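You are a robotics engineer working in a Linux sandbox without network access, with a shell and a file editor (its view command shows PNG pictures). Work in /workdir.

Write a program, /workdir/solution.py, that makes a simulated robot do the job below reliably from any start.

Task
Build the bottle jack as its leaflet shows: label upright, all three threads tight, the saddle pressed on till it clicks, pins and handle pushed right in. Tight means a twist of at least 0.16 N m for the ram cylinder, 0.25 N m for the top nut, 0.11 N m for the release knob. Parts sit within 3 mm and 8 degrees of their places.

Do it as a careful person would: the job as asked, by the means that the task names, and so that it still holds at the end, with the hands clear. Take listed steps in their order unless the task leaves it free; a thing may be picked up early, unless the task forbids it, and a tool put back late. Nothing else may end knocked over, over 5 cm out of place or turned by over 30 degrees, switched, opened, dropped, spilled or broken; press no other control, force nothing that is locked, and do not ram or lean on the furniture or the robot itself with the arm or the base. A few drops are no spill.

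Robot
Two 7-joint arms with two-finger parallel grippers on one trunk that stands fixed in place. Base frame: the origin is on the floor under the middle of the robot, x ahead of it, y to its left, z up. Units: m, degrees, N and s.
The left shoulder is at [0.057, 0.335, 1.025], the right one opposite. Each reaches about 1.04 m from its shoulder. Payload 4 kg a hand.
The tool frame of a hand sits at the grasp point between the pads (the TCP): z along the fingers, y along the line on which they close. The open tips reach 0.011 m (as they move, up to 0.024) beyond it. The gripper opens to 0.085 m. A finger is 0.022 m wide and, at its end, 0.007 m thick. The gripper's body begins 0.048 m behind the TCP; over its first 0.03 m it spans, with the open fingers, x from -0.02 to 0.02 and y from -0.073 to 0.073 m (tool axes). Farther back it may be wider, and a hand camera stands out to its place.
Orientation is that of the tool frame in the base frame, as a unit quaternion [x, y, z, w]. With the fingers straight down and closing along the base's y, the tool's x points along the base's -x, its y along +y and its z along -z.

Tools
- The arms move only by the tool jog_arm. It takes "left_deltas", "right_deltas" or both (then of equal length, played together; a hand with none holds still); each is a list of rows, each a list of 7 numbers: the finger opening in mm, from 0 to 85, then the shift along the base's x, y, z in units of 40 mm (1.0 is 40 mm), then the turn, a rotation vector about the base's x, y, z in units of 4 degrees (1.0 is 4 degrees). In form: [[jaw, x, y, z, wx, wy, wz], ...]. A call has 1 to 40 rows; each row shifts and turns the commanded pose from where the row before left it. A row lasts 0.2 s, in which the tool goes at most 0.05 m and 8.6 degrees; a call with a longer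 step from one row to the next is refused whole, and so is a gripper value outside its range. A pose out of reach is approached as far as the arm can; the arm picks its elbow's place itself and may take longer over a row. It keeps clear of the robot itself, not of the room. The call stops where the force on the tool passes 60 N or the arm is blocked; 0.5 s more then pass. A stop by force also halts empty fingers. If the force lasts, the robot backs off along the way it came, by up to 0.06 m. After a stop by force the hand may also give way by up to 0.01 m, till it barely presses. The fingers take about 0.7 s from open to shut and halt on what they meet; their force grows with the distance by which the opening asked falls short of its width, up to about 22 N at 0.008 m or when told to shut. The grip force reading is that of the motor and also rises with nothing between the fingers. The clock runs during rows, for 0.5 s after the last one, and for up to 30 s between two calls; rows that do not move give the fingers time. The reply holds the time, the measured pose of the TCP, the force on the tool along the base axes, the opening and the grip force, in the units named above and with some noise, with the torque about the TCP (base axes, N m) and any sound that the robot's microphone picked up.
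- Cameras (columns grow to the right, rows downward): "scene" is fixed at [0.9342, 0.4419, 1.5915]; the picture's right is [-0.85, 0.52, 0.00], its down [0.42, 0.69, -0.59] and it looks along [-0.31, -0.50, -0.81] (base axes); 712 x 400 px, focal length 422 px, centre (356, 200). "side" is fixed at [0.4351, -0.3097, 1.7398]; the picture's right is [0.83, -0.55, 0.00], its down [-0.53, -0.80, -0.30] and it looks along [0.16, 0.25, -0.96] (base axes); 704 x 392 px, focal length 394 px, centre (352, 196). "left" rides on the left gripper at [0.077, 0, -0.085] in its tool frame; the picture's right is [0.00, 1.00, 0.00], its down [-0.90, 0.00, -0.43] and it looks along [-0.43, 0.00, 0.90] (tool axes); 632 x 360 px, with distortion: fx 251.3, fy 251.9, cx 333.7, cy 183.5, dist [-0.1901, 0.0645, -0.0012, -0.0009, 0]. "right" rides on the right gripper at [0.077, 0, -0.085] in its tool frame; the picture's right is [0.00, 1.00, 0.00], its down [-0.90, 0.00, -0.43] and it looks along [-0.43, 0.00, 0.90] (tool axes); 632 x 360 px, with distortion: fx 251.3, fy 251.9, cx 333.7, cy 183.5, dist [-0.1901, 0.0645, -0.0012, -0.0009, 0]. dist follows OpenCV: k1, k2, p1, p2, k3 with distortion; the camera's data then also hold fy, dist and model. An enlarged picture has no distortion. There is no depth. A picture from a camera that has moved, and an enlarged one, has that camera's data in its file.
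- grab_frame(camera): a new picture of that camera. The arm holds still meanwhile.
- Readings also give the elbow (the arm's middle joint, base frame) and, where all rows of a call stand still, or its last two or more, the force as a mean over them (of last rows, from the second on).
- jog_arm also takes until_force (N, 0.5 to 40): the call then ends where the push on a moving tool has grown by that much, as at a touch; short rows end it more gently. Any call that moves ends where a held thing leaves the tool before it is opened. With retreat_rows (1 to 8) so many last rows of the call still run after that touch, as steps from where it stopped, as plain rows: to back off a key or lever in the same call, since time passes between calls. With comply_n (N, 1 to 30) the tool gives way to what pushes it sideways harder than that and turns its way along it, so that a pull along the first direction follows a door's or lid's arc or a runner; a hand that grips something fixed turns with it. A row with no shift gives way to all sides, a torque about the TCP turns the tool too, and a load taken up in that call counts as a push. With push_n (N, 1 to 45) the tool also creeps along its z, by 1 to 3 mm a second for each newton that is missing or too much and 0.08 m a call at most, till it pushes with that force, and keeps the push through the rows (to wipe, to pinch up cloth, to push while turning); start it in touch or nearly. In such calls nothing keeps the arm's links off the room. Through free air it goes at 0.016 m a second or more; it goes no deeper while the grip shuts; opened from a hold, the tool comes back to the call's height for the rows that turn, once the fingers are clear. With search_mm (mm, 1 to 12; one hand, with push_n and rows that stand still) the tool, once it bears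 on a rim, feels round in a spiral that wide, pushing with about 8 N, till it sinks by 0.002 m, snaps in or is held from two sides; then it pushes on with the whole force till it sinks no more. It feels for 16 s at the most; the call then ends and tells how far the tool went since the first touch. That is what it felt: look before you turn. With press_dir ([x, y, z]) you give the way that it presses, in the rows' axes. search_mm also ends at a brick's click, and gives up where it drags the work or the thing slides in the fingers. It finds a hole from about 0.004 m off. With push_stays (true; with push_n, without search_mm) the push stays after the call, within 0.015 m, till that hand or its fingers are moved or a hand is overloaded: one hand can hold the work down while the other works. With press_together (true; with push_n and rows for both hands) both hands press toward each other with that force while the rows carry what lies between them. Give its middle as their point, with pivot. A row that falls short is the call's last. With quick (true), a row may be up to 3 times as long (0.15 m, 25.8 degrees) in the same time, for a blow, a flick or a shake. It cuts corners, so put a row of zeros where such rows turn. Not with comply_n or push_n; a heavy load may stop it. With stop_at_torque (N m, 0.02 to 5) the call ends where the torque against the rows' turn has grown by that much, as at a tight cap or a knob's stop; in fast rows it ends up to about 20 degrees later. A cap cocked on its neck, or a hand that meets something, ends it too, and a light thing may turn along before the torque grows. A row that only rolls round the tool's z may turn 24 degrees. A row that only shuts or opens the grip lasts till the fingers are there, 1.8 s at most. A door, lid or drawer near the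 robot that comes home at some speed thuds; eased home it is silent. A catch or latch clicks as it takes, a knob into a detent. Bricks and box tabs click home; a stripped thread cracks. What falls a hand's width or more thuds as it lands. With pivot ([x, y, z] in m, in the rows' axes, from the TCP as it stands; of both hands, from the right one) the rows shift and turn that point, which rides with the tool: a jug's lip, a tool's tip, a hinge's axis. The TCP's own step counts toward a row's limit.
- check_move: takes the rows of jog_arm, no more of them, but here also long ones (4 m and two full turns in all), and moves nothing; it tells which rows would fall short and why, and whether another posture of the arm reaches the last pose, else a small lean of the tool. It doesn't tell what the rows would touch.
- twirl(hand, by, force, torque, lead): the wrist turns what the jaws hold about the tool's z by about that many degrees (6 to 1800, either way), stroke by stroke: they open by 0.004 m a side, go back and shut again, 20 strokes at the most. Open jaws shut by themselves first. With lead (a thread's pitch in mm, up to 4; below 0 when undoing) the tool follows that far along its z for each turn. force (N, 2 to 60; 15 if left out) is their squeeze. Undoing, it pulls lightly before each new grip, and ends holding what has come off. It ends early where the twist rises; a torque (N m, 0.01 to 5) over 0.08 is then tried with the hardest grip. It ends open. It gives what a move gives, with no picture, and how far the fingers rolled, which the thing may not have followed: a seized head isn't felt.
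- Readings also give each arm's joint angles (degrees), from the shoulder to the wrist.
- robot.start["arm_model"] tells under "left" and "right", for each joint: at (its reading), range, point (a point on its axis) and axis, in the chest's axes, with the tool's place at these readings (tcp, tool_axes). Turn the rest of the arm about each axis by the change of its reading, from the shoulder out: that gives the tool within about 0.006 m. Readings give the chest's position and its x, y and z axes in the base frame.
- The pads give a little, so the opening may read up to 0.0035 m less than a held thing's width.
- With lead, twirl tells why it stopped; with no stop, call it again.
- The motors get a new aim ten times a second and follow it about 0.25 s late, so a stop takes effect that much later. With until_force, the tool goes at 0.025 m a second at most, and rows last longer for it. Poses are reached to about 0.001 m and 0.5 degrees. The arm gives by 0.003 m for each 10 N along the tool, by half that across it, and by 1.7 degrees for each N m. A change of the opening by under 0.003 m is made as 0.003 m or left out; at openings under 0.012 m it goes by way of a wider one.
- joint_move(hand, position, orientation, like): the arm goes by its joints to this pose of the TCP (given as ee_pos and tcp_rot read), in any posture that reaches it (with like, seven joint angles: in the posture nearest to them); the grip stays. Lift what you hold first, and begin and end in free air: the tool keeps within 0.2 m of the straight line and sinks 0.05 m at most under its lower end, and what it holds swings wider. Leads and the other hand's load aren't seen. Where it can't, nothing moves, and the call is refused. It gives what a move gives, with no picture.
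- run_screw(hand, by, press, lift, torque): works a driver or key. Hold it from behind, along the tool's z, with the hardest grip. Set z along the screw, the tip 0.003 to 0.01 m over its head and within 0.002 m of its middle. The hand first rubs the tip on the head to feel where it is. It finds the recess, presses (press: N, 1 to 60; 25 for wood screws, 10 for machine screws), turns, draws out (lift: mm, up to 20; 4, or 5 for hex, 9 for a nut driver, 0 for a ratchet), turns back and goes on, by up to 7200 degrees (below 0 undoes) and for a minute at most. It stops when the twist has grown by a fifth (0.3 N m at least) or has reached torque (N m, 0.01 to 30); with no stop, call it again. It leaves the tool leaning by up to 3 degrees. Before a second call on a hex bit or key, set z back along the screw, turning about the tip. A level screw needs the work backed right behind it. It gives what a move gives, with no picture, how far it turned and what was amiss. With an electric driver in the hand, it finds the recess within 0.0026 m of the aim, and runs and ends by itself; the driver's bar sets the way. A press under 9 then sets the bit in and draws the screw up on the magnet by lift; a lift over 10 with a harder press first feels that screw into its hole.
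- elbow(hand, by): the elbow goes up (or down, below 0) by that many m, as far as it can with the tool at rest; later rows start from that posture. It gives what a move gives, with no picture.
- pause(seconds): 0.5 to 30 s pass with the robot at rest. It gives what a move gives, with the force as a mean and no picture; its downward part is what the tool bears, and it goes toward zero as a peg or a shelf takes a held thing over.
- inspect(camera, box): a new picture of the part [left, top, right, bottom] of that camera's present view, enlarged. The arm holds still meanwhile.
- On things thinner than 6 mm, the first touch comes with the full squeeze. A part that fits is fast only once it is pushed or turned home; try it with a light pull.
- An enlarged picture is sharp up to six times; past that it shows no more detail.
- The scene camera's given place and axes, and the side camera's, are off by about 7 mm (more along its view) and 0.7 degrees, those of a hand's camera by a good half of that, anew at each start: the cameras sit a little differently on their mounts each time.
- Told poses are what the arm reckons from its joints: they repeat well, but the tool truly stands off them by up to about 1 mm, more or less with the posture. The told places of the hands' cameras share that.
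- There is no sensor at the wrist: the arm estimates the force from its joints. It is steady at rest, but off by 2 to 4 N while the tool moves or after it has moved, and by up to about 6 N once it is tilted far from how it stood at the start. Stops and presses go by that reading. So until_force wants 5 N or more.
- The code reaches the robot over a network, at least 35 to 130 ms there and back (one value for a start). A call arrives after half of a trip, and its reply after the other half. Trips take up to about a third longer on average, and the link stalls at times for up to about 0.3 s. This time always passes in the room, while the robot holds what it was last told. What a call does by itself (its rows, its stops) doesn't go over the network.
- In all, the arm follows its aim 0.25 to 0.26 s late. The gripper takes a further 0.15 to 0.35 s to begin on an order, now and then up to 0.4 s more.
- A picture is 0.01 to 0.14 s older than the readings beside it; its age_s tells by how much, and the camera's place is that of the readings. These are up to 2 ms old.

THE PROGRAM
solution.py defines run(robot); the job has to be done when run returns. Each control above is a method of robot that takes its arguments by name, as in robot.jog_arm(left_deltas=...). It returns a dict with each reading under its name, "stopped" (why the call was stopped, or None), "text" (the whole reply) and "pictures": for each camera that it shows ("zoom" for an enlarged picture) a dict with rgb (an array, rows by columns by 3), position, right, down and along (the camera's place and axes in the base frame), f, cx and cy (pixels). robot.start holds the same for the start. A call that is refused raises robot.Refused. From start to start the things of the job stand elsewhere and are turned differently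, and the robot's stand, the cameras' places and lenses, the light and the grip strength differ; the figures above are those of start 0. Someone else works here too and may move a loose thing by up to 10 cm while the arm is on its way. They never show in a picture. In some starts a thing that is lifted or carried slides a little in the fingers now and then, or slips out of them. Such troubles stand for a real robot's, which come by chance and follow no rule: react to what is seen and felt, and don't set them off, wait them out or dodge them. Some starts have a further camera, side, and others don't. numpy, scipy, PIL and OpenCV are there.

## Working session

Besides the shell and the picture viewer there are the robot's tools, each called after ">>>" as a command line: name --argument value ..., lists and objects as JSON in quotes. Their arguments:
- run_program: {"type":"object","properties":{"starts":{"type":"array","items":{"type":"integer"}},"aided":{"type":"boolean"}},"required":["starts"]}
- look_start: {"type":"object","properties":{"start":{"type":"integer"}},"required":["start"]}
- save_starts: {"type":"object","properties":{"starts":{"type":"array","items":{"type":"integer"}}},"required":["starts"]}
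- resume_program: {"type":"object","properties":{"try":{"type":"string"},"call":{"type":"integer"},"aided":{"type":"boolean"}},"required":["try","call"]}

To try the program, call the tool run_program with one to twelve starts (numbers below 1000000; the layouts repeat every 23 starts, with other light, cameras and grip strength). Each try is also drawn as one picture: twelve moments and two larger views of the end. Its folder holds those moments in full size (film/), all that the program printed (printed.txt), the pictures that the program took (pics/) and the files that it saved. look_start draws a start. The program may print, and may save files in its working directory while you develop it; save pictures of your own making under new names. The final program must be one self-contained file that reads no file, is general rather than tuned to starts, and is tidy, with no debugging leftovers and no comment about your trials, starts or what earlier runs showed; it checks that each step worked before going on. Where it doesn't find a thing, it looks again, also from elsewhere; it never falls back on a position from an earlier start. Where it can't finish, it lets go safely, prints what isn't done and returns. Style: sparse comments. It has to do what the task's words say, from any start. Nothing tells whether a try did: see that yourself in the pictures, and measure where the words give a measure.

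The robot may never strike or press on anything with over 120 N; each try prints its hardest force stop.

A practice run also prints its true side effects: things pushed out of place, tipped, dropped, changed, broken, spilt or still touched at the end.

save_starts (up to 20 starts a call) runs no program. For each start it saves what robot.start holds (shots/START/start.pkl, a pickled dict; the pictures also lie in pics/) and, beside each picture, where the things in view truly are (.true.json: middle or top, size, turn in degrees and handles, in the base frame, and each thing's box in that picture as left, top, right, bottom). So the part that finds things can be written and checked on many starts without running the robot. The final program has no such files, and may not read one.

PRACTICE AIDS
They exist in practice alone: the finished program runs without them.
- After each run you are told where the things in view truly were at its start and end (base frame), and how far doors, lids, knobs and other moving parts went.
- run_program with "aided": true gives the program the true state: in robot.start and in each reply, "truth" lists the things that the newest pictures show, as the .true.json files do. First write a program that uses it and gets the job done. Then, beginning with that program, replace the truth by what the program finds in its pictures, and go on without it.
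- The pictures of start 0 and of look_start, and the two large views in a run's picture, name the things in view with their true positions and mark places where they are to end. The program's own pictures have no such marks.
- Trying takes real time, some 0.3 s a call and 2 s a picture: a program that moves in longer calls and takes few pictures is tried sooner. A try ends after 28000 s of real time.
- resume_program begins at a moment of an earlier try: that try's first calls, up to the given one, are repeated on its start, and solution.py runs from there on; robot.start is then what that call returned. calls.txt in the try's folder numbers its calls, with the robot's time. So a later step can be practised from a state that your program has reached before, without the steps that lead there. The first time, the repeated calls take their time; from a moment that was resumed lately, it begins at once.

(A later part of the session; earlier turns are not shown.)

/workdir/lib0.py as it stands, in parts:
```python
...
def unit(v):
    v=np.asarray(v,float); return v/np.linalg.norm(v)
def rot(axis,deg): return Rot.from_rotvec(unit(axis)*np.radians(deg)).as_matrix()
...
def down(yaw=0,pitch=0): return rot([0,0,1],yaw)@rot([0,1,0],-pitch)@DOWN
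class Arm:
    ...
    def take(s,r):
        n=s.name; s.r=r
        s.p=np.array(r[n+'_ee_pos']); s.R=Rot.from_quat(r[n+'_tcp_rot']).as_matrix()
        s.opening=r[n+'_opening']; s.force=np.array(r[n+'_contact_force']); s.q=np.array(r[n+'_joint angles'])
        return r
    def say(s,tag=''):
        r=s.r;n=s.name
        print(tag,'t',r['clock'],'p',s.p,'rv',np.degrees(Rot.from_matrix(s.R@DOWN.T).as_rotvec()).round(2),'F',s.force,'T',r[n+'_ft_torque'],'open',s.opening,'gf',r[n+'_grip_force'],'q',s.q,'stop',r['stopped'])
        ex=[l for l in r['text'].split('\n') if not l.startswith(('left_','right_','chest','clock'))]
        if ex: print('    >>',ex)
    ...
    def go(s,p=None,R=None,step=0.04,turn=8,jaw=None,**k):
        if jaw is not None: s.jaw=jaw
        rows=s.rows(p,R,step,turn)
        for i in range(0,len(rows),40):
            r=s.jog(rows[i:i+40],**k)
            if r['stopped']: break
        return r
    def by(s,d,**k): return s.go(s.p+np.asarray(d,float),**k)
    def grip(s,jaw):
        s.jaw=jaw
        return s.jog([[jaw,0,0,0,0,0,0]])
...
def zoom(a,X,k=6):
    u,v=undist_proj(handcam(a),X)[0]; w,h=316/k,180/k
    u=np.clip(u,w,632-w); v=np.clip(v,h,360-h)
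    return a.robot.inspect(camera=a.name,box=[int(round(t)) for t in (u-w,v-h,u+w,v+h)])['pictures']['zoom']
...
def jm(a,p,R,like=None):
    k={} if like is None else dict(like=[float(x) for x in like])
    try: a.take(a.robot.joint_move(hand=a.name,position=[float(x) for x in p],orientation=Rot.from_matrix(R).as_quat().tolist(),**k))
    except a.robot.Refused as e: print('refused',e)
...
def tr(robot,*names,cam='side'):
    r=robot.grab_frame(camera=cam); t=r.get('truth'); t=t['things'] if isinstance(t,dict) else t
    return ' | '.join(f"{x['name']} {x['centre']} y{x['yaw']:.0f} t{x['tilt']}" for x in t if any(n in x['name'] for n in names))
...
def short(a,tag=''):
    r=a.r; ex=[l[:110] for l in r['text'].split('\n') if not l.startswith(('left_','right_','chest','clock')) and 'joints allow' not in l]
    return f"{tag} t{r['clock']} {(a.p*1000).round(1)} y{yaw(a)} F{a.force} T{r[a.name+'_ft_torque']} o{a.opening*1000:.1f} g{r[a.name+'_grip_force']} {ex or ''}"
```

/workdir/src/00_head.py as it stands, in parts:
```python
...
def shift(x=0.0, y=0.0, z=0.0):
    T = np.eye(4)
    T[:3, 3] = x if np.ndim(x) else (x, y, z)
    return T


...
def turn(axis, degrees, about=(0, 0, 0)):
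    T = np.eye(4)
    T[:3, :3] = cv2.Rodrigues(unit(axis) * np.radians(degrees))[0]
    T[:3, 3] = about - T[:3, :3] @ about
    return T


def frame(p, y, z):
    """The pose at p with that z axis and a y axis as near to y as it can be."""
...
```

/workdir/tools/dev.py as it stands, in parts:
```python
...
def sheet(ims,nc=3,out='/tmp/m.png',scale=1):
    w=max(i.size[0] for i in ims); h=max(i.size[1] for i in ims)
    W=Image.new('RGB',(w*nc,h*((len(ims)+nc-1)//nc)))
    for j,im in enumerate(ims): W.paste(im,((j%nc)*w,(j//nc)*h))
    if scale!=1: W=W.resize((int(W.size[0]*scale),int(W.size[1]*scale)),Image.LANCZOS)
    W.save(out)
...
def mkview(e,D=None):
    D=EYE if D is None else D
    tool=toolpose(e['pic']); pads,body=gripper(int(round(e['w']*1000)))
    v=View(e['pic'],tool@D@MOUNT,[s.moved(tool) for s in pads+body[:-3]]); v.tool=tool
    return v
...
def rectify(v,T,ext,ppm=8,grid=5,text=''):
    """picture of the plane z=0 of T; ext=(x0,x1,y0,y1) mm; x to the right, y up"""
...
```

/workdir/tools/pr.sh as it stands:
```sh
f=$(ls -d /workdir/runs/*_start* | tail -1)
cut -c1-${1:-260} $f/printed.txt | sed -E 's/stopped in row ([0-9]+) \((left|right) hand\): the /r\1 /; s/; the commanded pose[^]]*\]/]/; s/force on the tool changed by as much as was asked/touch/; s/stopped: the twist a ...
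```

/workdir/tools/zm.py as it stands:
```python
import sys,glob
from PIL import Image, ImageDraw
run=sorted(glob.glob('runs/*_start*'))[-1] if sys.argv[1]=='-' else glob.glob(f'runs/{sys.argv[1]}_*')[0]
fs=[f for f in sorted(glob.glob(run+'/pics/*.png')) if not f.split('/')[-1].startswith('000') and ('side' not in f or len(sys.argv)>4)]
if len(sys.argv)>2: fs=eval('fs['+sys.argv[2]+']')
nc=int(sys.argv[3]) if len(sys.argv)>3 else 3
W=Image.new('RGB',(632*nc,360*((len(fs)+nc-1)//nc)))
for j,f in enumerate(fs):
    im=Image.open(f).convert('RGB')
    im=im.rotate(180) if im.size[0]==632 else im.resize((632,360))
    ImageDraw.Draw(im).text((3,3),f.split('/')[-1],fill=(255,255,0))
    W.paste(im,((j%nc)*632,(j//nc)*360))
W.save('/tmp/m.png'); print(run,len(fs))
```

```bash
cd /workdir; sh tools/pr.sh | head -16; python3 tools/zm.py -
```

```text
1 0.76 grip t8.1 [633.3 123.6 780.6] y0.1 F[1.2 0.7 0.2] T[-0.09, 0.14, 0.17] o56.0 g1.3  tank o-ring [0.633, 0.124, 0.769] y-89 t0
    UP t9.0 [633.4 123.3 795.1] y0.1 F[ 0.4 -0.3 -0.2] T[0.12, -0.05, 0.17] o55.7 g0.9  tank o-ring [0.633, 0.123, 0.779] y-89 t0
    0.0557 0.6 tank o-ring [0.633, 0.124, 0.779] y-89 t0
    0.0557 0.5 tank o-ring [0.633, 0.124, 0.779] y-89 t0
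    0.0557 0.6 tank o-ring [0.633, 0.124, 0.779] y-89 t0
0.5 0.76 grip t29.2 [633.  124.  779.7] y0.1 F[1.1 0.8 1.1] T[0.03, 0.05, 0.04] o56.0 g0.9  tank o-ring [0.633, 0.124, 0.769] y-89 t0
    UP t30.6 [633.  123.8 795.7] y0.1 F[1.  0.1 0.4] T[0.07, 0.06, 0.06] o56.0 g0.6  tank o-ring [0.633, 0.124, 0.781] y-89 t0
    0.056 1.1 tank o-ring [0.633, 0.124, 0.78] y-89 t0
    0.056 0.4 tank o-ring [0.633, 0.124, 0.78] y-89 t0
    0.056 0.5 tank o-ring [0.633, 0.124, 0.78] y-89 t0
1.5 0.76 grip t50.9 [633.2 123.3 779.7] y0.1 F[0.6 0.9 0.3] T[-0.02, -0.05, 0.0] o56.0 g2.0  tank o-ring [0.632, 0.123, 0.769] y-89 t0
    UP t51.7 [632.6 123.3 794.9] y0.1 F[1.4 0.7 0.7] T[0.0, 0.22, -0.04] o55.3 g1.0  tank o-ring [0.632, 0.124, 0.779] y-89 t0
    0.0553 1.0 tank o-ring [0.632, 0.124, 0.779] y-89 t0
    0.0553 0.4 tank o-ring [0.632, 0.124, 0.779] y-89 t0
    0.0553 0.7 tank o-ring [0.632, 0.124, 0.779] y-89 t0
1 0.76 grip t77.0 [643.7 219.4 783. ] y0.1 F[0.9 0.1 1.3] T[-0.03, 0.04, -0.01] o33.3 g2.7  wiper ring [0.643, 0.22, 0.769] y-88 t0
runs/018_start0 12
```

View /tmp/m.png

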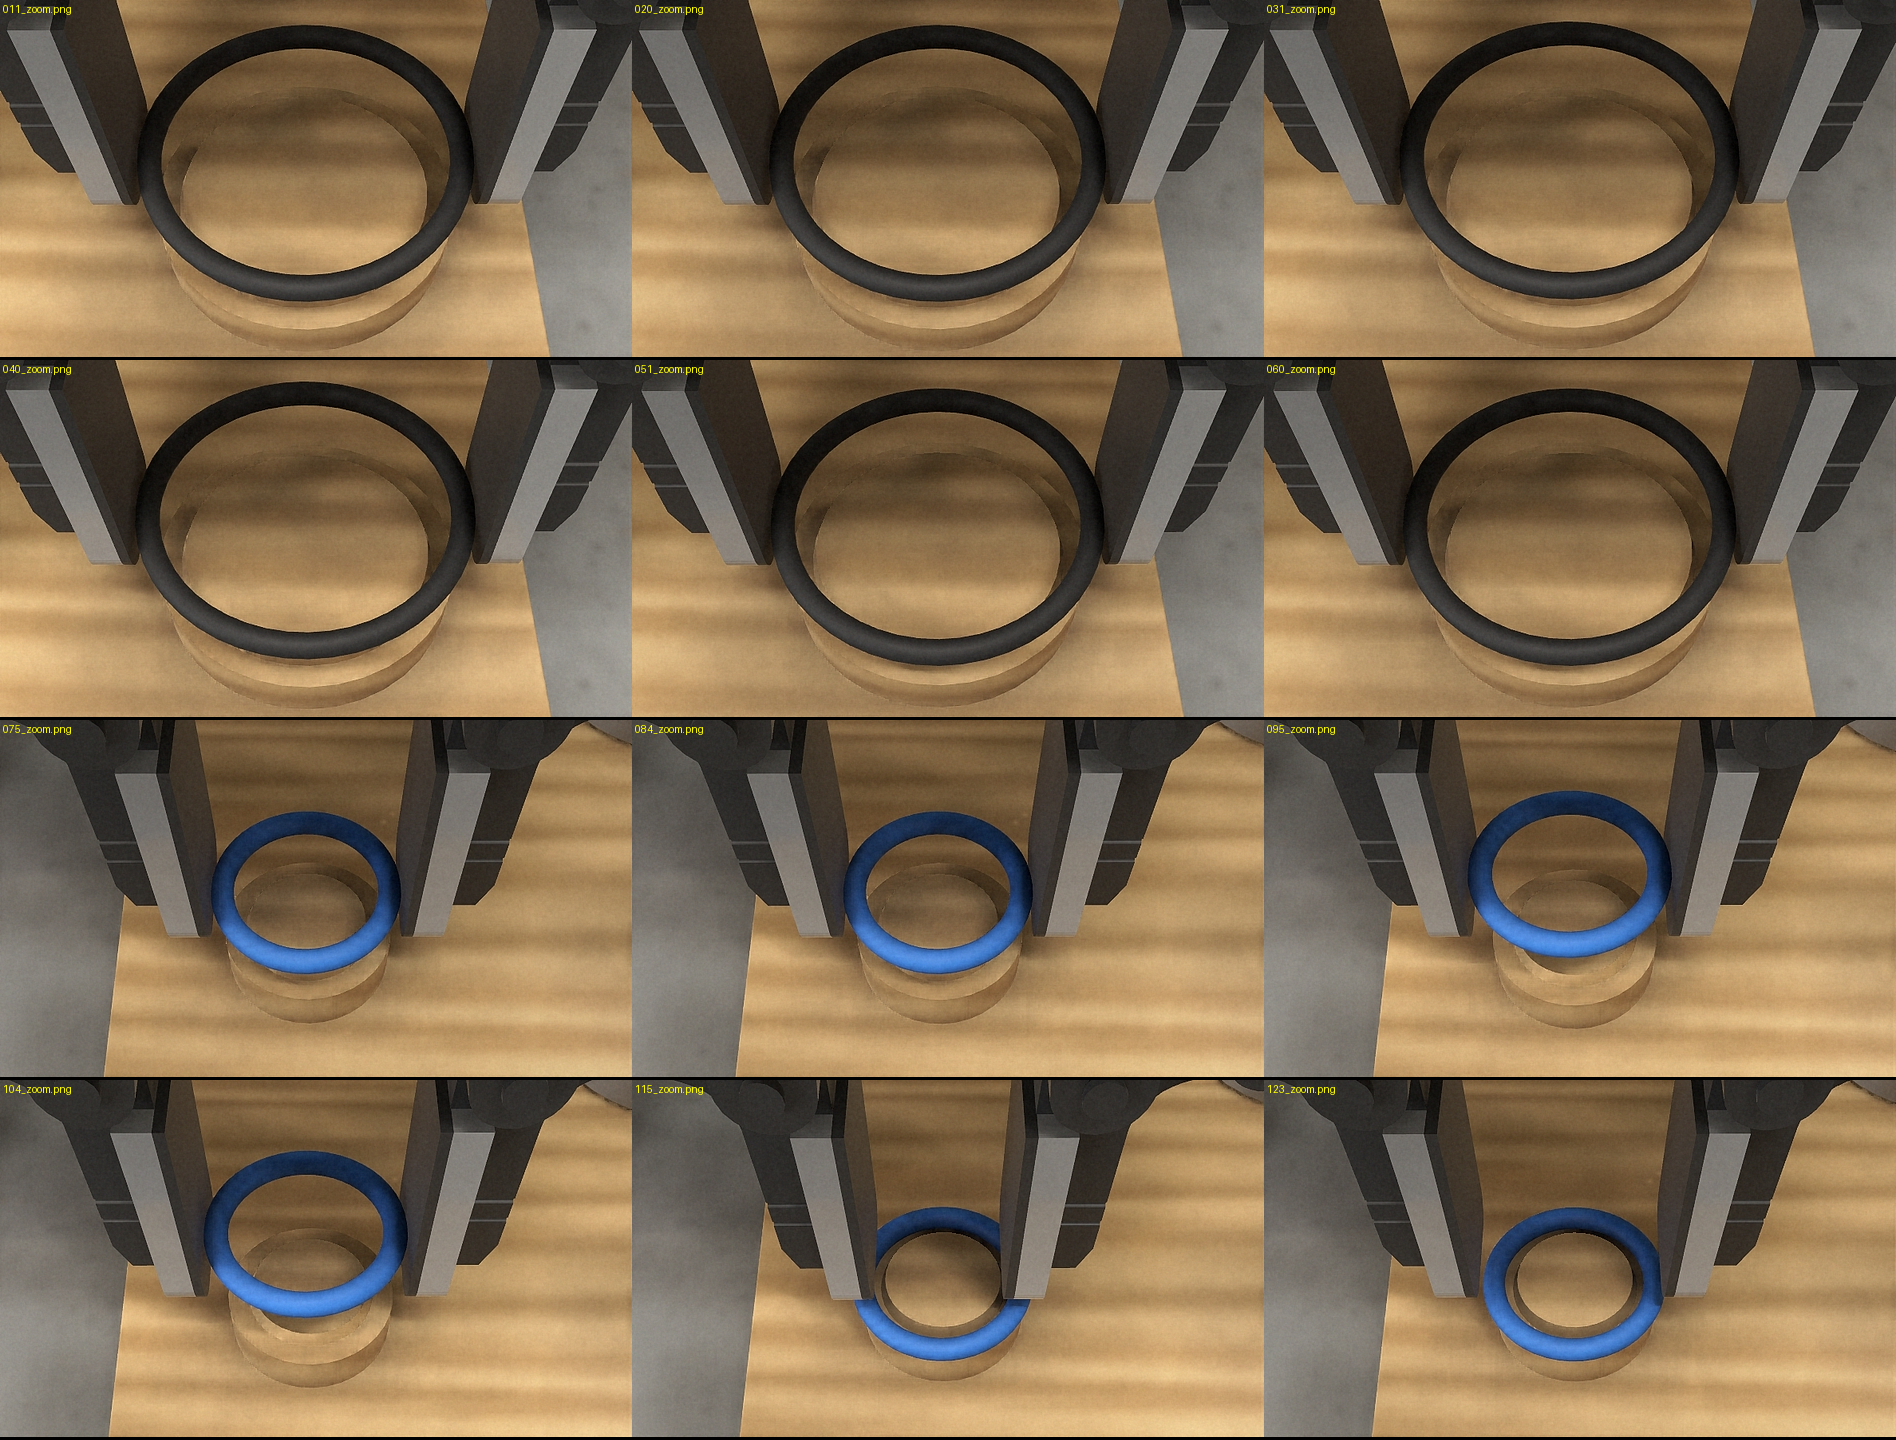

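```bash
cd /workdir; cat > /tmp/e.py <<'EOF'
def run(robot):
    A=Arm(robot,'right'); L=Arm(robot,'left')
    O=np.array([0.598,-0.0055,0.74])
    c=np.array([0.530,0.159,0.769])
    for k in range(3):
        L.go([c[0],c[1],0.780],step=0.005,jaw=66)
        L.grip(55.2); print(short(L,'grip'),tr(robot,'o-ring'))
        L.by([0,0,0.015],step=0.004); print(short(L,'up'),tr(robot,'o-ring'))
        L.by([0,0,0.045],step=0.01); print(short(L,'up'),tr(robot,'o-ring')); zoom(L,L.p-[0,0,.015],3)
        if L.r['left_grip_force']>0.25: break
    L.by([0,0,0.06]); L.go([O[0],O[1],0.9]); L.go([O[0],O[1],0.80]); print(short(L,'over'),tr(robot,'o-ring')); zoom(L,O+[0,0,.035],3)
    L.go([O[0],O[1],0.7925],step=0.003); print(short(L,'low'),tr(robot,'o-ring')); zoom(L,O+[0,0,.035],3)
    L.grip(62); print(short(L,'open'),tr(robot,'o-ring')); zoom(L,O+[0,0,.035],3)
    L.by([0,0,0.06]); print(tr(robot,'o-ring','base')); zoom(L,O+[0,0,.025],4)
    L.by([0,0,0.12]); L.go([0.42,0.35,1.0],down(0))
    C=np.array([0.706,-0.113,0.756]); a=rot([0,0,1],-48)@[1,0,0]; Z=np.array([0,0,1.])
    z=unit(a-Z); x=unit(a+Z); R=np.c_[x,np.cross(z,x),z]
    p=C-a*0.004-z*0.0145
    A.grip(50); jm(A,p+[0,0,0.15],R); A.say('above')
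    A.go(p+[0,0,0.03],R); A.go(p,R,step=0.01,until_force=8); print(short(A,'at')); zoom(A,C,2)
    A.grip(0); print(short(A,'grip'),tr(robot,'cyl'))
    A.by([0,0,0.2],step=0.02); print(short(A,'up'),tr(robot,'cyl'))
    R=down(0,45); z=R[:,2]; p=O+[0,0,0.030+0.059+0.004]-z*0.0145
    jm(A,p+[0,0,0.08],R); A.say('over'); print(tr(robot,'cyl'))
    A.go(p+[0,0,0.008],R); print(short(A,'near'),tr(robot,'cyl','base')); zoom(A,O+[0,0,.035],3)
EOF
cat lib0.py /tmp/e.py > solution.py
```

```text
(no output)
```

>>> resume_program --try "runs/013_start14" --call 67 --aided true

```text
start 14: the program ran to its end; ended at 293 s after 54 calls; force stops 0; side effects: bj cylinder is still touched; picture: runs/019_start14/film.png
truly, at the start (base frame, m): tank o-ring middle [0.53, 0.159, 0.769], turned -90.0 degrees; oil tank middle [0.697, 0.04, 0.79], turned -44.0 degrees; jack ram middle [0.63, 0.255, 0.82], turned -90.0 degrees; wiper ring middle [0.542, 0.254, 0.769], turned -90.0 degrees; pump plunger middle [0.575, -0.228, 0.786], turned -92.0 degrees; pump lever middle [0.395, 0.041, 0.753], turned 146.0 degrees; clevis pin middle [0.453, -0.227, 0.775], turned -92.0 degrees; clevis pin middle [0.451, -0.285, 0.775], turned -92.0 degrees; jack handle middle [0.532, -0.357, 0.778], turned -2.0 degrees; ram cylinder middle [0.706, -0.113, 0.756], turned -48.0 degrees; top nut middle [0.47, -0.123, 0.753], turned -128.0 degrees; jack saddle middle [0.635, -0.23, 0.758], turned -92.0 degrees; release knob middle [0.62, -0.142, 0.753], turned 12.0 degrees; jack parts board middle [0.622, 0.203, 0.755], turned -90.0 degrees; jack parts board middle [0.534, -0.292, 0.759], turned -92.0 degrees; jack base middle [0.589, -0.04, 0.788], turned -90.0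 degrees
truly, at the end (base frame, m): tank o-ring middle [0.597, -0.005, 0.761], turned -90.0 degrees; oil tank middle [0.697, 0.04, 0.79], turned -44.0 degrees; jack ram middle [0.63, 0.255, 0.82], turned -90.0 degrees; wiper ring middle [0.542, 0.254, 0.769], turned -90.0 degrees; pump plunger middle [0.575, -0.228, 0.786], turned -92.0 degrees; pump lever middle [0.395, 0.041, 0.753], turned 146.0 degrees; clevis pin middle [0.453, -0.227, 0.775], turned -92.0 degrees; clevis pin middle [0.451, -0.285, 0.775], turned -92.0 degrees; jack handle middle [0.532, -0.357, 0.778], turned -2.0 degrees; ram cylinder middle [0.597, -0.005, 0.835], turned 177.0 degrees; top nut middle [0.47, -0.123, 0.753], turned -128.0 degrees; jack saddle middle [0.635, -0.23, 0.758], turned -92.0 degrees; release knob middle [0.554, -0.049, 0.771], turned 70.0 degrees; jack base middle [0.588, -0.039, 0.788], turned -90.0 degrees; jack parts board middle [0.622, 0.203, 0.755], turned -90.0 degrees; o-ring carton middle [0.459, 0.426, 0.75], turned -4.0 degrees
truly, parts that move: seal kit box inner wall turns from 90 (shut) to 0 (open) degrees: -0 at the start, -0 to -0 on the way, -0 at the end
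.53, 0.159, 0.769] y-90 t0
up t224.4 [530.5 159.6 795.1] y90.0 F[ 0.4  1.9 -0.6] T[-0.49, 0.12, -0.07] o55.7 g0.7  tank o-ring [0.53, 0.159, 0.781] y-90 t0
up t226.1 [529.8 159.6 840.3] y90.0 F[ 0.7 -0.1 -0.3] T[0.0, 0.3, -0.21] o55.7 g0.1  tank o-ring [0.53, 0.159, 0.827] y-90 t0
grip t230.9 [529.5 159.8 780.1] y90.0 F[0.6 1.6 1.6] T[-0.39, 0.08, -0.01] o56.0 g1.9  tank o-ring [0.529, 0.159, 0.769] y-90 t0
up t232.4 [530.2 160.2 795.8] y90.0 F[-0.3  1.5 -0.8] T[-0.35, -0.02, -0.32] o55.7 g1.0  tank o-ring [0.53, 0.159, 0.781] y-90 t0
up t234.2 [529.8 160.1 841. ] y90.0 F[ 0.   2.1 -0.4] T[-0.33, 0.07, -0.13] o55.7 g0.1  tank o-ring [0.529, 0.159, 0.769] y-90 t0
grip t238.9 [530.1 158.7 779.6] y90.0 F[0.4 1.3 0.8] T[-0.36, 0.08, 0.03] o55.7 g0.4  tank o-ring [0.53, 0.159, 0.77] y-90 t2
up t240.5 [529.6 158.4 794.8] y90.0 F[ 0.8 -0.6 -1. ] T[-0.07, 0.04, -0.35] o55.7 g0.8  tank o-ring [0.529, 0.159, 0.785] y-90 t2
up t242.2 [529.3 158.3 840. ] y90.0 F[-0.4 -0.1 -0.8] T[-0.23, 0.02, -0.01] o55.7 g0.8  tank o-ring [0.529, 0.159, 0.831] y-90 t2
over t246.4 [597.7  -5.  801. ] y90.0 F[0.7 2.1 1.2] T[-0.58, 0.24, -0.06] o55.7 g0.4  tank o-ring [0.597, -0.004, 0.784] y-90 t2
low t247.9 [597.4  -6.  792.3] y90.0 F[ 0.6  2.4 -0.2] T[-0.6, 0.22, 0.06] o55.7 g0.7  tank o-ring [0.597, -0.005, 0.775] y-90 t2
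open t249.4 [597.4  -6.  792.6] y90.0 F[ 0.6  2.3 -0.1] T[-0.59, 0.21, 0.05] o62.7 g0.1  tank o-ring [0.597, -0.005, 0.761] y-90 t0
tank o-ring [0.597, -0.005, 0.761] y-90 t0 | jack base [0.588, -0.039, 0.788] y-90 t0
above t 269.8 [ 0.6962 -0.1025  0.9162] [-51.6  22.9 123.8] F [-2.  -0.4 -2.4] T [-0.2, -0.56, 0.11] o 0.0496 q [ 54.1  57.6  36.8  62.2  16.5  60.1 -89.6] el [0.275, -0.044, 1.2471] 
at t273.0 [ 696.5 -102.7  766. ] y132.0 F[ 0.7  1.2 -1.1] T[-0.25, 0.01, 0.08] o49.6 g0.1 
grip t275.8 [ 696.1 -102.6  765.6] y131.8 F[-1.   1.6 -1.8] T[-0.41, -0.25, -0.02] o31.6 g34.8  ram cylinder [0.706, -0.112, 0.757] y-121 t90
up t278.8 [ 696.5 -102.3  966.3] y131.9 F[-0.4  2.  -6. ] T[-0.48, -0.3, -0.11] o31.6 g34.4  ram cylinder [0.706, -0.113, 0.957] y-121 t90
over t 291.1 [ 0.5881 -0.0052  0.9245] [  0.  -45.   -0.1] F [ 0.   0.8 -2.4] T [-0.03, 0.02, 0.03] o 0.0316 q [ 39.5  34.5 -10.  103.   80.9  36.7  67.3] el [0.2469, -0.1832, 1.372] 
ram cylinder [0.597, -0.005, 0.909] y177 t180
near t292.5 [587.5  -5.4 850.5] y-0.1 F[ 0.2  1.6 -1.1] T[-0.32, 0.14, 0.05] o31.6 g34.7  ram cylinder [0.597, -0.005, 0.834] y177 t180 | jack base [0.588, -0.039, 0.788] y-90 t0
```

```bash
cd /workdir; sh tools/pr.sh | head -8; python3 tools/zm.py -; tail -2 runs/019*/calls.txt
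```

```text
grip t222.8 [529.7 159.4 779.9] y90.0 F[-0.4  0.6  0. ] T[-0.23, 0.06, 0.07] o56.0 g2.0  tank o-ring [0.53, 0.159, 0.769] y-90 t0
up t224.4 [530.5 159.6 795.1] y90.0 F[ 0.4  1.9 -0.6] T[-0.49, 0.12, -0.07] o55.7 g0.7  tank o-ring [0.53, 0.159, 0.781] y-90 t0
up t226.1 [529.8 159.6 840.3] y90.0 F[ 0.7 -0.1 -0.3] T[0.0, 0.3, -0.21] o55.7 g0.1  tank o-ring [0.53, 0.159, 0.827] y-90 t0
grip t230.9 [529.5 159.8 780.1] y90.0 F[0.6 1.6 1.6] T[-0.39, 0.08, -0.01] o56.0 g1.9  tank o-ring [0.529, 0.159, 0.769] y-90 t0
up t232.4 [530.2 160.2 795.8] y90.0 F[-0.3  1.5 -0.8] T[-0.35, -0.02, -0.32] o55.7 g1.0  tank o-ring [0.53, 0.159, 0.781] y-90 t0
up t234.2 [529.8 160.1 841. ] y90.0 F[ 0.   2.1 -0.4] T[-0.33, 0.07, -0.13] o55.7 g0.1  tank o-ring [0.529, 0.159, 0.769] y-90 t0
grip t238.9 [530.1 158.7 779.6] y90.0 F[0.4 1.3 0.8] T[-0.36, 0.08, 0.03] o55.7 g0.4  tank o-ring [0.53, 0.159, 0.77] y-90 t2
up t240.5 [529.6 158.4 794.8] y90.0 F[ 0.8 -0.6 -1. ] T[-0.07, 0.04, -0.35] o55.7 g0.8  tank o-ring [0.529, 0.159, 0.785] y-90 t2
runs/019_start14 9
120 292.6 s grab_frame
121 292.7 s inspect
```

View /tmp/m.png

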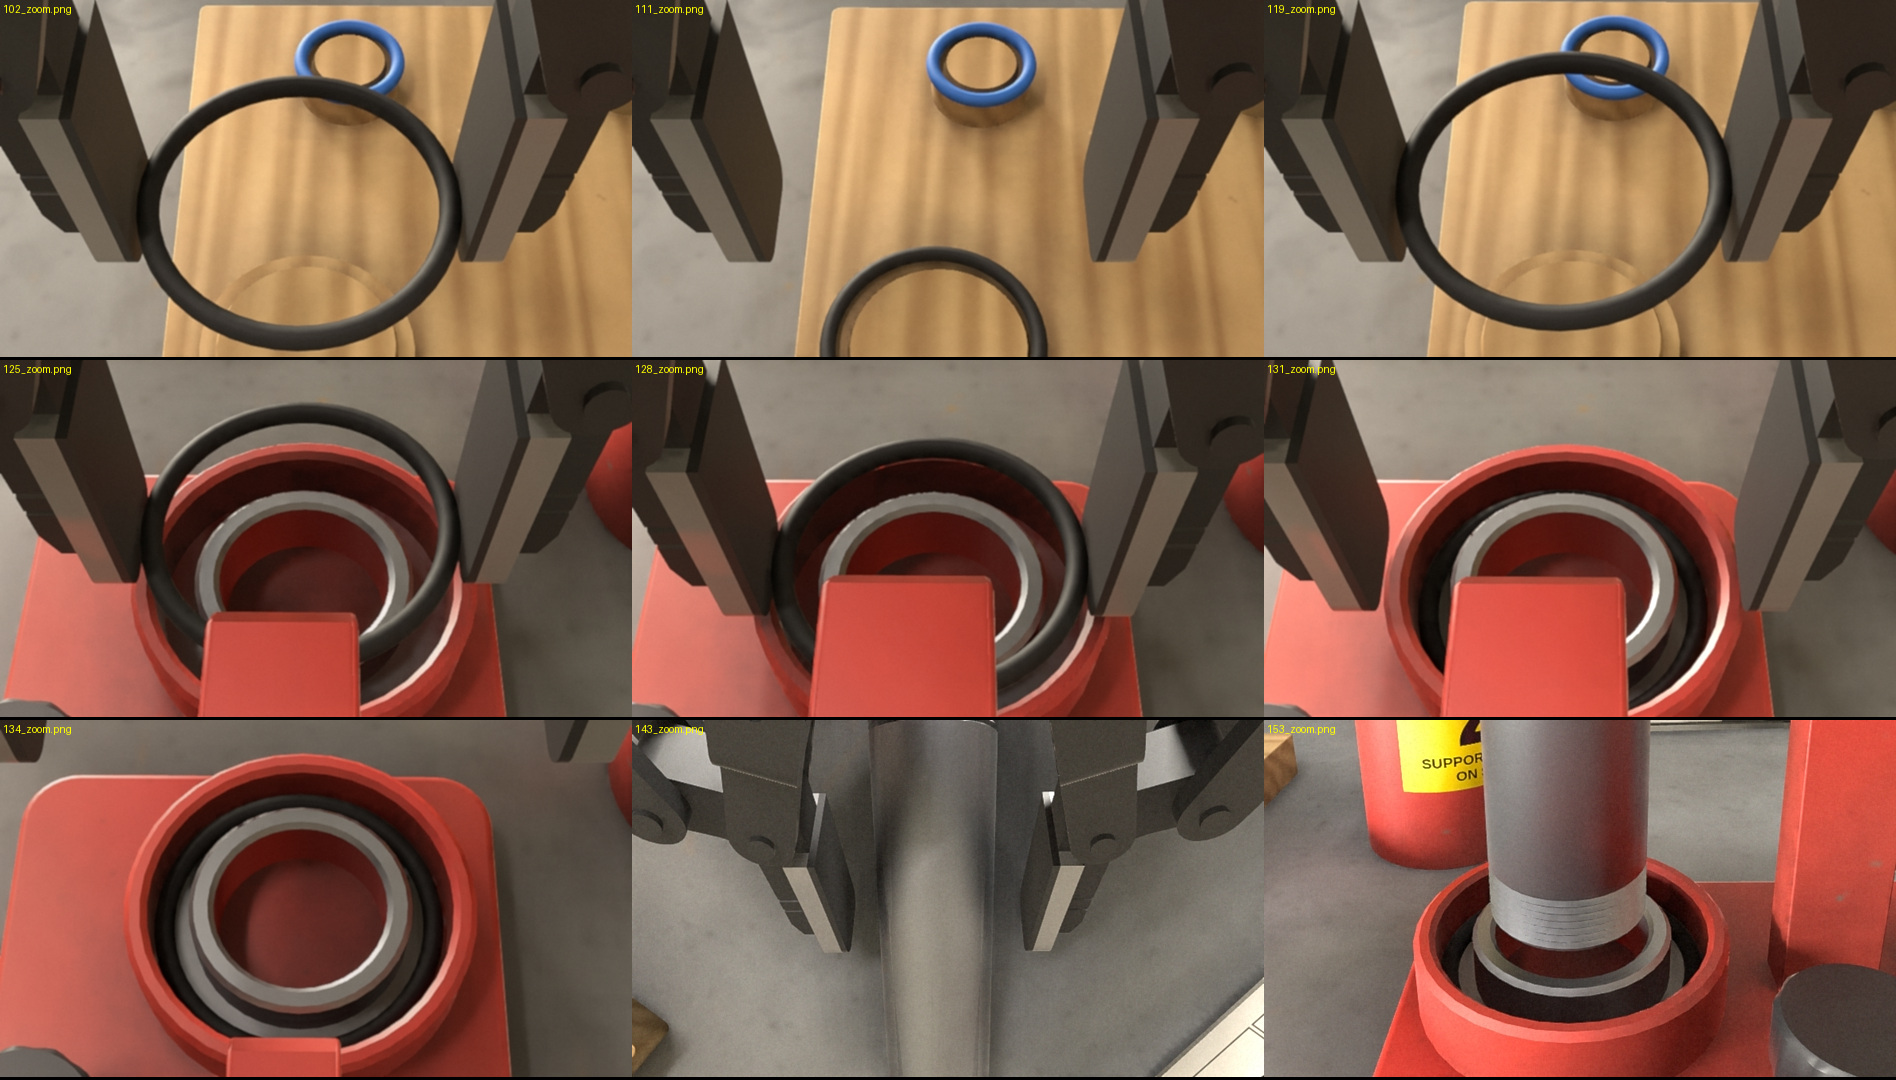

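```bash
cd /workdir; cat > /tmp/e.py <<'EOF'
def run(robot):
    A=Arm(robot,'right'); L=Arm(robot,'left'); A.jaw=0
    O=np.array([0.598,-0.0055,0.74])
    A.by([0,0,-0.025],step=0.002,until_force=7); print(short(A,'touch'),tr(robot,'cyl'))
    A.grip(50); print(short(A,'open'),tr(robot,'cyl','base'))
    A.by(-A.R[:,2]*0.08); A.by([0,0,0.08])
    A.go([O[0],O[1],0.97],down(20)); zoom(A,O+[0,0,.14],4)
    A.go([O[0],O[1],0.74+0.135]); A.say('top')
    for i in range(4):
        A.take(robot.twirl(hand='right',by=720,force=15,torque=0.24,lead=1.5)); print(short(A,'twirl'),tr(robot,'cyl','base'))
        if 'twist' in A.r['text']: break
    for tq in (0.16,0.24,0.3,0.4):
        A.take(robot.twirl(hand='right',by=60,force=15,torque=tq,lead=1.5)); print(short(A,tq),tr(robot,'cyl','base'))
    A.jaw=50; A.by([0,0,0.1]); zoom(A,O+[0,0,.1],3)
EOF
cat lib0.py /tmp/e.py > solution.py
```

```text
(no output)
```

>>> resume_program --try "runs/019_start14" --call 119 --aided true

```text
start 14: the program ran to its end; ended at 586 s after 27 calls; force stops 0; side effects: none; picture: runs/020_start14/film.png
truly, at the start (base frame, m): tank o-ring middle [0.53, 0.159, 0.769], turned -90.0 degrees; oil tank middle [0.697, 0.04, 0.79], turned -44.0 degrees; jack ram middle [0.63, 0.255, 0.82], turned -90.0 degrees; wiper ring middle [0.542, 0.254, 0.769], turned -90.0 degrees; pump plunger middle [0.575, -0.228, 0.786], turned -92.0 degrees; pump lever middle [0.395, 0.041, 0.753], turned 146.0 degrees; clevis pin middle [0.453, -0.227, 0.775], turned -92.0 degrees; clevis pin middle [0.451, -0.285, 0.775], turned -92.0 degrees; jack handle middle [0.532, -0.357, 0.778], turned -2.0 degrees; ram cylinder middle [0.706, -0.113, 0.756], turned -48.0 degrees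; top nut middle [0.47, -0.123, 0.753], turned -128.0 degrees; jack saddle middle [0.635, -0.23, 0.758], turned -92.0 degrees; release knob middle [0.62, -0.142, 0.753], turned 12.0 degrees; jack parts board middle [0.622, 0.203, 0.755], turned -90.0 degrees; jack parts board middle [0.534, -0.292, 0.759], turned -92.0 degrees; jack base middle [0.589, -0.04, 0.788], turned -90.0 degrees
truly, at the end (base frame, m): tank o-ring middle [0.597, -0.005, 0.761], turned -90.0 degrees; oil tank middle [0.697, 0.04, 0.79], turned -44.0 degrees; jack ram middle [0.63, 0.255, 0.82], turned -90.0 degrees; wiper ring middle [0.542, 0.254, 0.769], turned -90.0 degrees; pump plunger middle [0.575, -0.228, 0.786], turned -92.0 degrees; pump lever middle [0.395, 0.041, 0.753], turned 146.0 degrees; clevis pin middle [0.453, -0.227, 0.775], turned -92.0 degrees; clevis pin middle [0.451, -0.285, 0.775], turned -92.0 degrees; jack handle middle [0.532, -0.357, 0.778], turned -2.0 degrees; ram cylinder middle [0.598, -0.005, 0.815], turned -55.0 degrees; top nut middle [0.47, -0.123, 0.753], turned -128.0 degrees; jack saddle middle [0.635, -0.23, 0.758], turned -92.0 degrees; release knob middle [0.554, -0.049, 0.771], turned 70.0 degrees; jack base middle [0.587, -0.04, 0.788], turned -90.0 degrees; o-ring carton middle [0.459, 0.426, 0.75], turned -4.0 degrees; paste tin middle [0.559, 0.426, 0.749], turned -90.0 degrees
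truly, parts that move: seal kit box inner wall turns from 90 (shut) to 0 (open) degrees: -0 at the start, -0 to -0 on the way, -0 at the end
touch t296.3 [587.4  -5.7 829.5] y0.4 F[-1.   1.5  4.7] T[-0.3, 0.05, 0.1] o31.6 g34.8  ram cylinder [0.597, -0.005, 0.815] y180 t180
open t298.1 [587.5  -5.6 829.7] y0.4 F[0.1 2.3 0.4] T[-0.28, -0.13, 0.08] o50.4 g0.0  ram cylinder [0.597, -0.006, 0.815] y180 t180 | jack base [0.588, -0.039, 0.788] y-90 t0
top t 304.1 [ 0.5977 -0.0062  0.875 ] [ 0.2 -0.1 20. ] F [ 0.5  1.6 -1.3] T [-0.26, -0.09, 0.07] o 0.0504 q [ 13.6  59.1 -46.7  56.3  39.6  78.  148.2] el [0.4101, -0.2529, 1.2451] 
twirl t356.0 [597.2  -7.2 875. ] y-160.0 F[ 0.7  0.3 -1. ] T[-0.09, -0.03, -0.04] o47.3 g0.0 ['fingers rolled: 720.0', 'strokes: 5'] ram cylinder [0.598, -0.006, 0.815] y-174 t180 | jack base [0.588, -0.04, 0.788] y-90 t0
twirl t417.6 [597.3  -6.2 874.2] y-160.4 F[ 0.4 -0.9 -1.5] T[-0.15, 0.0, -0.1] o47.3 g0.0 ['fingers rolled: 720.0', 'strokes: 6'] ram cylinder [0.597, -0.006, 0.815] y-175 t180 | jack base [0.588, -0.04, 0.788] y-90 t0
twirl t480.7 [598.7  -7.1 873.5] y-161.0 F[ 0.3  0.  -1.2] T[-0.1, 0.08, -0.06] o47.3 g0.0 ['fingers rolled: 720.0', 'strokes: 6'] ram cylinder [0.598, -0.005, 0.815] y-175 t180 | jack base [0.588, -0.04, 0.788] y-90 t0
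twirl t542.6 [599.1  -7.  873. ] y-161.5 F[-1.7 -0.8 -0.8] T[0.05, -0.27, -0.04] o47.3 g0.0 ['fingers rolled: 720.0', 'strokes: 6'] ram cylinder [0.598, -0.006, 0.815] y-176 t180 | jack base [0.587, -0.04, 0.788] y-90 t0
0.16 t549.4 [599.2  -6.7 873. ] y138.5 F[-0.2  0.5 -0.9] T[-0.22, -0.06, -0.07] o47.3 g0.0 ['fingers rolled: 60.0', 'strokes: 1'] ram cylinder [0.597, -0.006, 0.815] y124 t180 | jack base [0.587, -0.04, 0.788] y-90 t0
0.24 t556.3 [599.4  -5.9 873.2] y78.6 F[ 1.1  0.4 -1.7] T[-0.1, 0.23, 0.07] o47.3 g0.0 ['fingers rolled: 60.0', 'strokes: 1'] ram cylinder [0.598, -0.005, 0.815] y64 t180 | jack base [0.587, -0.04, 0.788] y-90 t0
0.3 t570.1 [598.6  -5.4 873.5] y79.8 F[ 1.1  0.4 -1.1] T[-0.19, 0.08, -0.15] o47.3 g0.1 ['fingers rolled: 60.0', 'strokes: 2'] ram cylinder [0.597, -0.005, 0.815] y4 t180 | jack base [0.587, -0.04, 0.788] y-90 t0
0.4 t584.0 [598.7  -5.4 873.2] y80.5 F[0.5 0.7 0.4] T[-0.16, 0.02, 0.05] o47.3 g0.1 ['fingers rolled: 60.0', 'strokes: 2'] ram cylinder [0.598, -0.005, 0.815] y-55 t180 | jack base [0.587, -0.04, 0.788] y-90 t0
```

```bash
cd /workdir; sh tools/pr.sh 330; tail -2 runs/020*/calls.txt
```

```text
touch t296.3 [587.4  -5.7 829.5] y0.4 F[-1.   1.5  4.7] T[-0.3, 0.05, 0.1] o31.6 g34.8  ram cylinder [0.597, -0.005, 0.815] y180 t180
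open t298.1 [587.5  -5.6 829.7] y0.4 F[0.1 2.3 0.4] T[-0.28, -0.13, 0.08] o50.4 g0.0  ram cylinder [0.597, -0.006, 0.815] y180 t180 | jack base [0.588, -0.039, 0.788] y-90 t0
top t 304.1 [ 0.5977 -0.0062  0.875 ] [ 0.2 -0.1 20. ] F [ 0.5  1.6 -1.3] T [-0.26, -0.09, 0.07] o 0.0504 q [ 13.6  59.1 -46.7  56.3  39.6  78.  148.2] el [0.4101, -0.2529, 1.2451] 
twirl t356.0 [597.2  -7.2 875. ] y-160.0 F[ 0.7  0.3 -1. ] T[-0.09, -0.03, -0.04] o47.3 g0.0 ['fingers rolled: 720.0', 'strokes: 5'] ram cylinder [0.598, -0.006, 0.815] y-174 t180 | jack base [0.588, -0.04, 0.788] y-90 t0
twirl t417.6 [597.3  -6.2 874.2] y-160.4 F[ 0.4 -0.9 -1.5] T[-0.15, 0.0, -0.1] o47.3 g0.0 ['fingers rolled: 720.0', 'strokes: 6'] ram cylinder [0.597, -0.006, 0.815] y-175 t180 | jack base [0.588, -0.04, 0.788] y-90 t0
twirl t480.7 [598.7  -7.1 873.5] y-161.0 F[ 0.3  0.  -1.2] T[-0.1, 0.08, -0.06] o47.3 g0.0 ['fingers rolled: 720.0', 'strokes: 6'] ram cylinder [0.598, -0.005, 0.815] y-175 t180 | jack base [0.588, -0.04, 0.788] y-90 t0
twirl t542.6 [599.1  -7.  873. ] y-161.5 F[-1.7 -0.8 -0.8] T[0.05, -0.27, -0.04] o47.3 g0.0 ['fingers rolled: 720.0', 'strokes: 6'] ram cylinder [0.598, -0.006, 0.815] y-176 t180 | jack base [0.587, -0.04, 0.788] y-90 t0
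0.16 t549.4 [599.2  -6.7 873. ] y138.5 F[-0.2  0.5 -0.9] T[-0.22, -0.06, -0.07] o47.3 g0.0 ['fingers rolled: 60.0', 'strokes: 1'] ram cylinder [0.597, -0.006, 0.815] y124 t180 | jack base [0.587, -0.04, 0.788] y-90 t0
0.24 t556.3 [599.4  -5.9 873.2] y78.6 F[ 1.1  0.4 -1.7] T[-0.1, 0.23, 0.07] o47.3 g0.0 ['fingers rolled: 60.0', 'strokes: 1'] ram cylinder [0.598, -0.005, 0.815] y64 t180 | jack base [0.587, -0.04, 0.788] y-90 t0
0.3 t570.1 [598.6  -5.4 873.5] y79.8 F[ 1.1  0.4 -1.1] T[-0.19, 0.08, -0.15] o47.3 g0.1 ['fingers rolled: 60.0', 'strokes: 2'] ram cylinder [0.597, -0.005, 0.815] y4 t180 | jack base [0.587, -0.04, 0.788] y-90 t0
0.4 t584.0 [598.7  -5.4 873.2] y80.5 F[0.5 0.7 0.4] T[-0.16, 0.02, 0.05] o47.3 g0.1 ['fingers rolled: 60.0', 'strokes: 2'] ram cylinder [0.598, -0.005, 0.815] y-55 t180 | jack base [0.587, -0.04, 0.788] y-90 t0
145 586.2 s jog_arm
146 586.3 s inspect
```

```bash
cd /workdir; cat > /tmp/a.py <<'EOF'
import sys; sys.path.insert(0,'tools')
from dev import *
log=pickle.load(open('runs/007_start14/log.pkl','rb')); D=pickle.load(open('/tmp/D14.pkl','rb'))
ims=[]
for e in log:
    if e['tag']=='cyl':
        v=mkview(e,D['right'] if isinstance(D,dict) else D[0])
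        T=shift(0.706,-0.113,0.756)@turn(Z,-48)
        d=unit(v.eye-pos(T)); n=unit(d-T[:3,0]*(d@T[:3,0]))
        T=frame(pos(T)+n*0.016,np.cross(n,T[:3,0]),n)
        ims.append(rectify(v,T,(-66,66,-20,20),ppm=9,grid=10))
sheet(ims,1)
EOF
python3 /tmp/a.py; ls pics runs/00[2-6]*/pics | head -80
```

```text
pics:

runs/002_start0/pics:
000_left.json
000_left.png
000_right.json
000_right.png
000_scene.json
000_scene.png
000_side.json
000_side.png
001_zoom.json
001_zoom.png
002_zoom.json
002_zoom.png
003_zoom.json
003_zoom.png
004_zoom.json
004_zoom.png
005_zoom.json
005_zoom.png
006_zoom.json
006_zoom.png
007_zoom.json
007_zoom.png
008_zoom.json
008_zoom.png
009_zoom.json
009_zoom.png

runs/003_start0/pics:
000_left.json
000_left.png
000_right.json
000_right.png
000_scene.json
000_scene.png
000_side.json
000_side.png
003_right.json
003_right.png
004_zoom.json
004_zoom.png
005_zoom.json
005_zoom.png
006_zoom.json
006_zoom.png
007_zoom.json
007_zoom.png
008_zoom.json
008_zoom.png
009_zoom.json
009_zoom.png
010_zoom.json
010_zoom.png
011_zoom.json
011_zoom.png
012_zoom.json
012_zoom.png

runs/004_start0/pics:
000_left.json
000_left.png
000_right.json
000_right.png
000_scene.json
000_scene.png
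000_side.json
000_side.png
003_zoom.json
003_zoom.png
004_zoom.json
004_zoom.png
005_zoom.json
005_zoom.png
009_zoom.json
009_zoom.png
011_zoom.json
011_zoom.png
014_zoom.json
```

View /tmp/m.png

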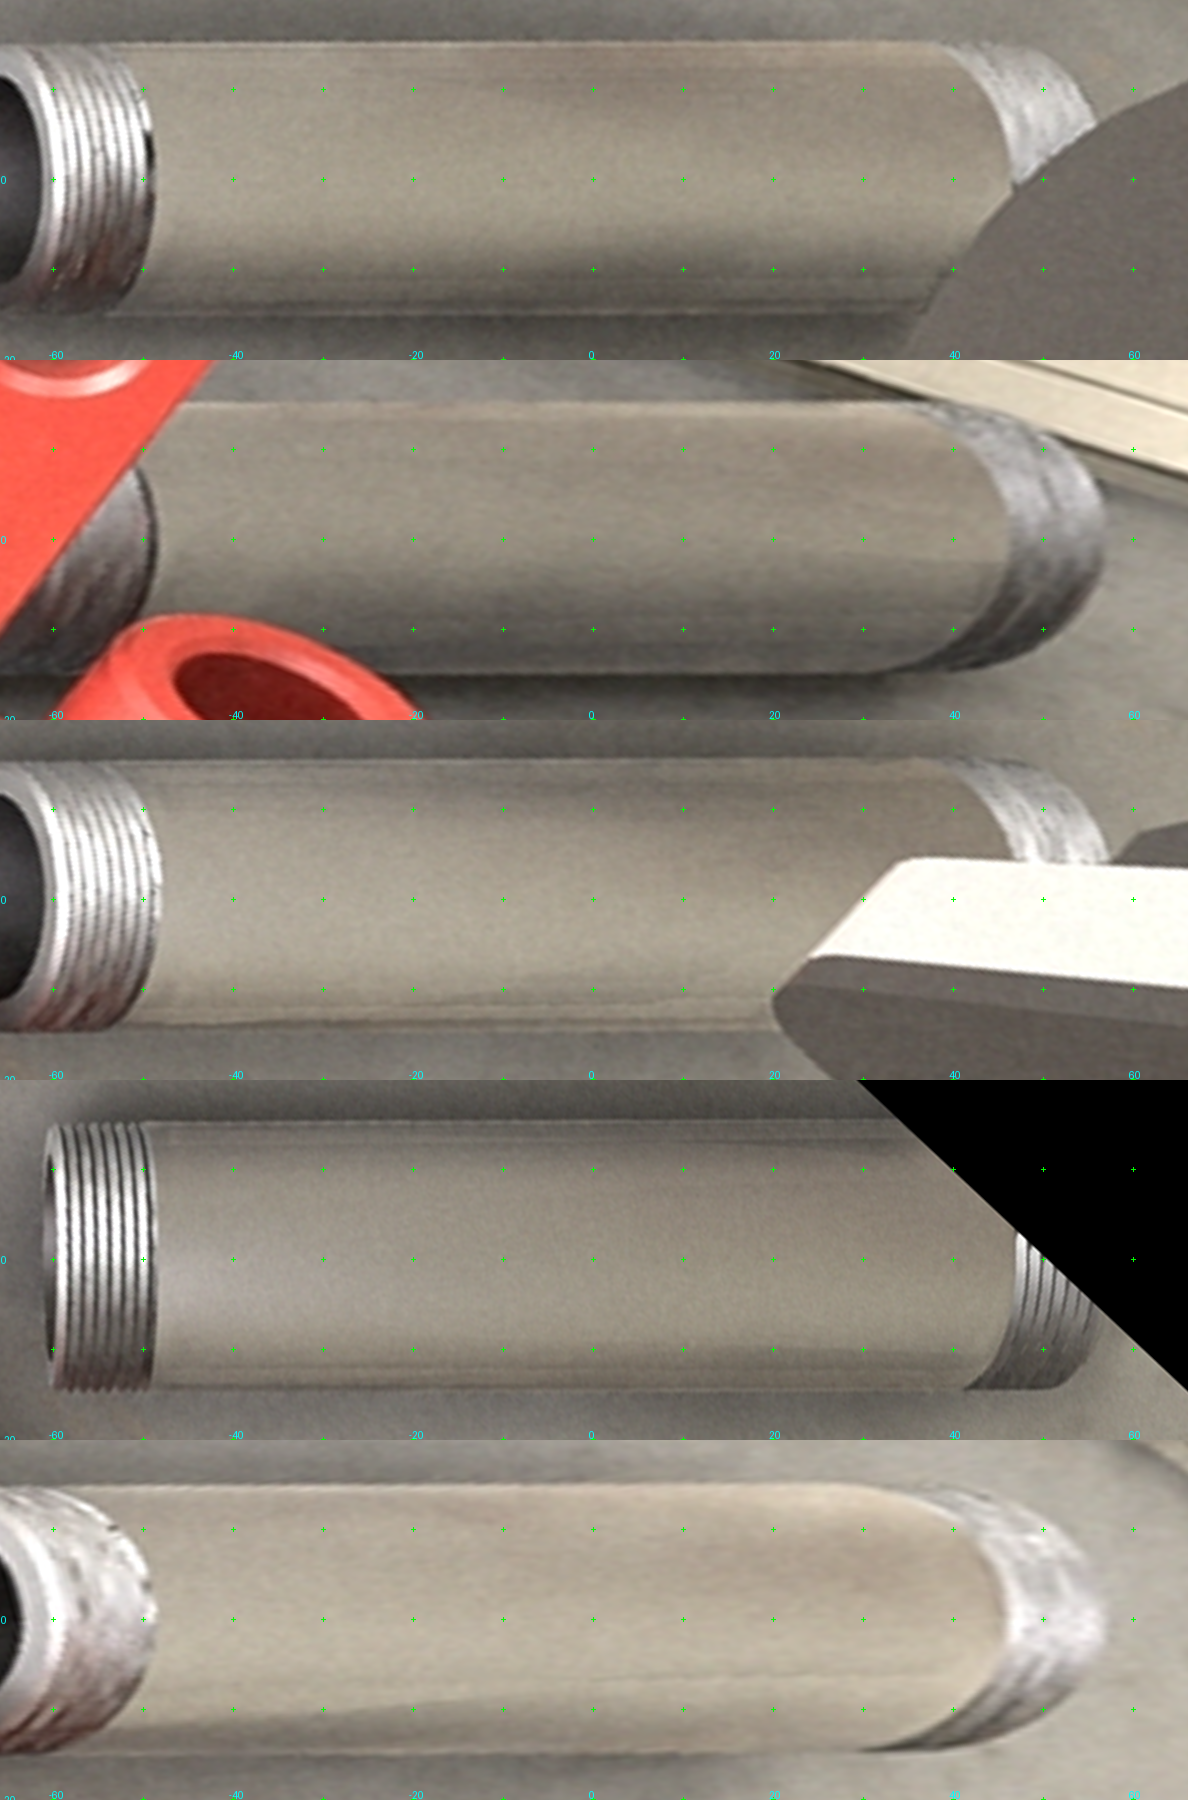

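```bash
cd /workdir; cat > /tmp/e.py <<'EOF'
def run(robot):
    A=Arm(robot,'right'); L=Arm(robot,'left'); log=[]
    A.take(robot.elbow(hand='right',by=0.2)); L.go([0.4,0.4,1.05])
    C=np.array([0.706,-0.113,0.756]); a=rot([0,0,1],-48)@[1,0,0]
    for s in (-1,1):
        X=C+a*s*0.053
        for off in (0,0.09):
            R=down(42-90*0,0)@rot([0,1,0],0); R=rot([0,0,1],-138)@down(0,-15)
            R=down(-138,0)
            cam=X+a*s*off+[0,0,0.19]+R@[0.03,0,0]
            A.go(cam-R@[0.077,0,-0.085]+[0,0,0.1],R);A.go(cam-R@[0.077,0,-0.085],R); p=zoom(A,X,6); log.append(dict(tag='cyl',w=A.opening,pic=p)); A.by([0,0,0.1])
    A.go([0.56,-0.1,1.0],down(0,0)); A.go([0.6,-0.1,0.93],down(0,35))
    for y in (0.04,-0.06): zoom(A,[0.9,y,0.92],3)
    pickle.dump(log,open('log.pkl','wb'))
EOF
cat lib0.py /tmp/e.py > solution.py
```

```text
(no output)
```

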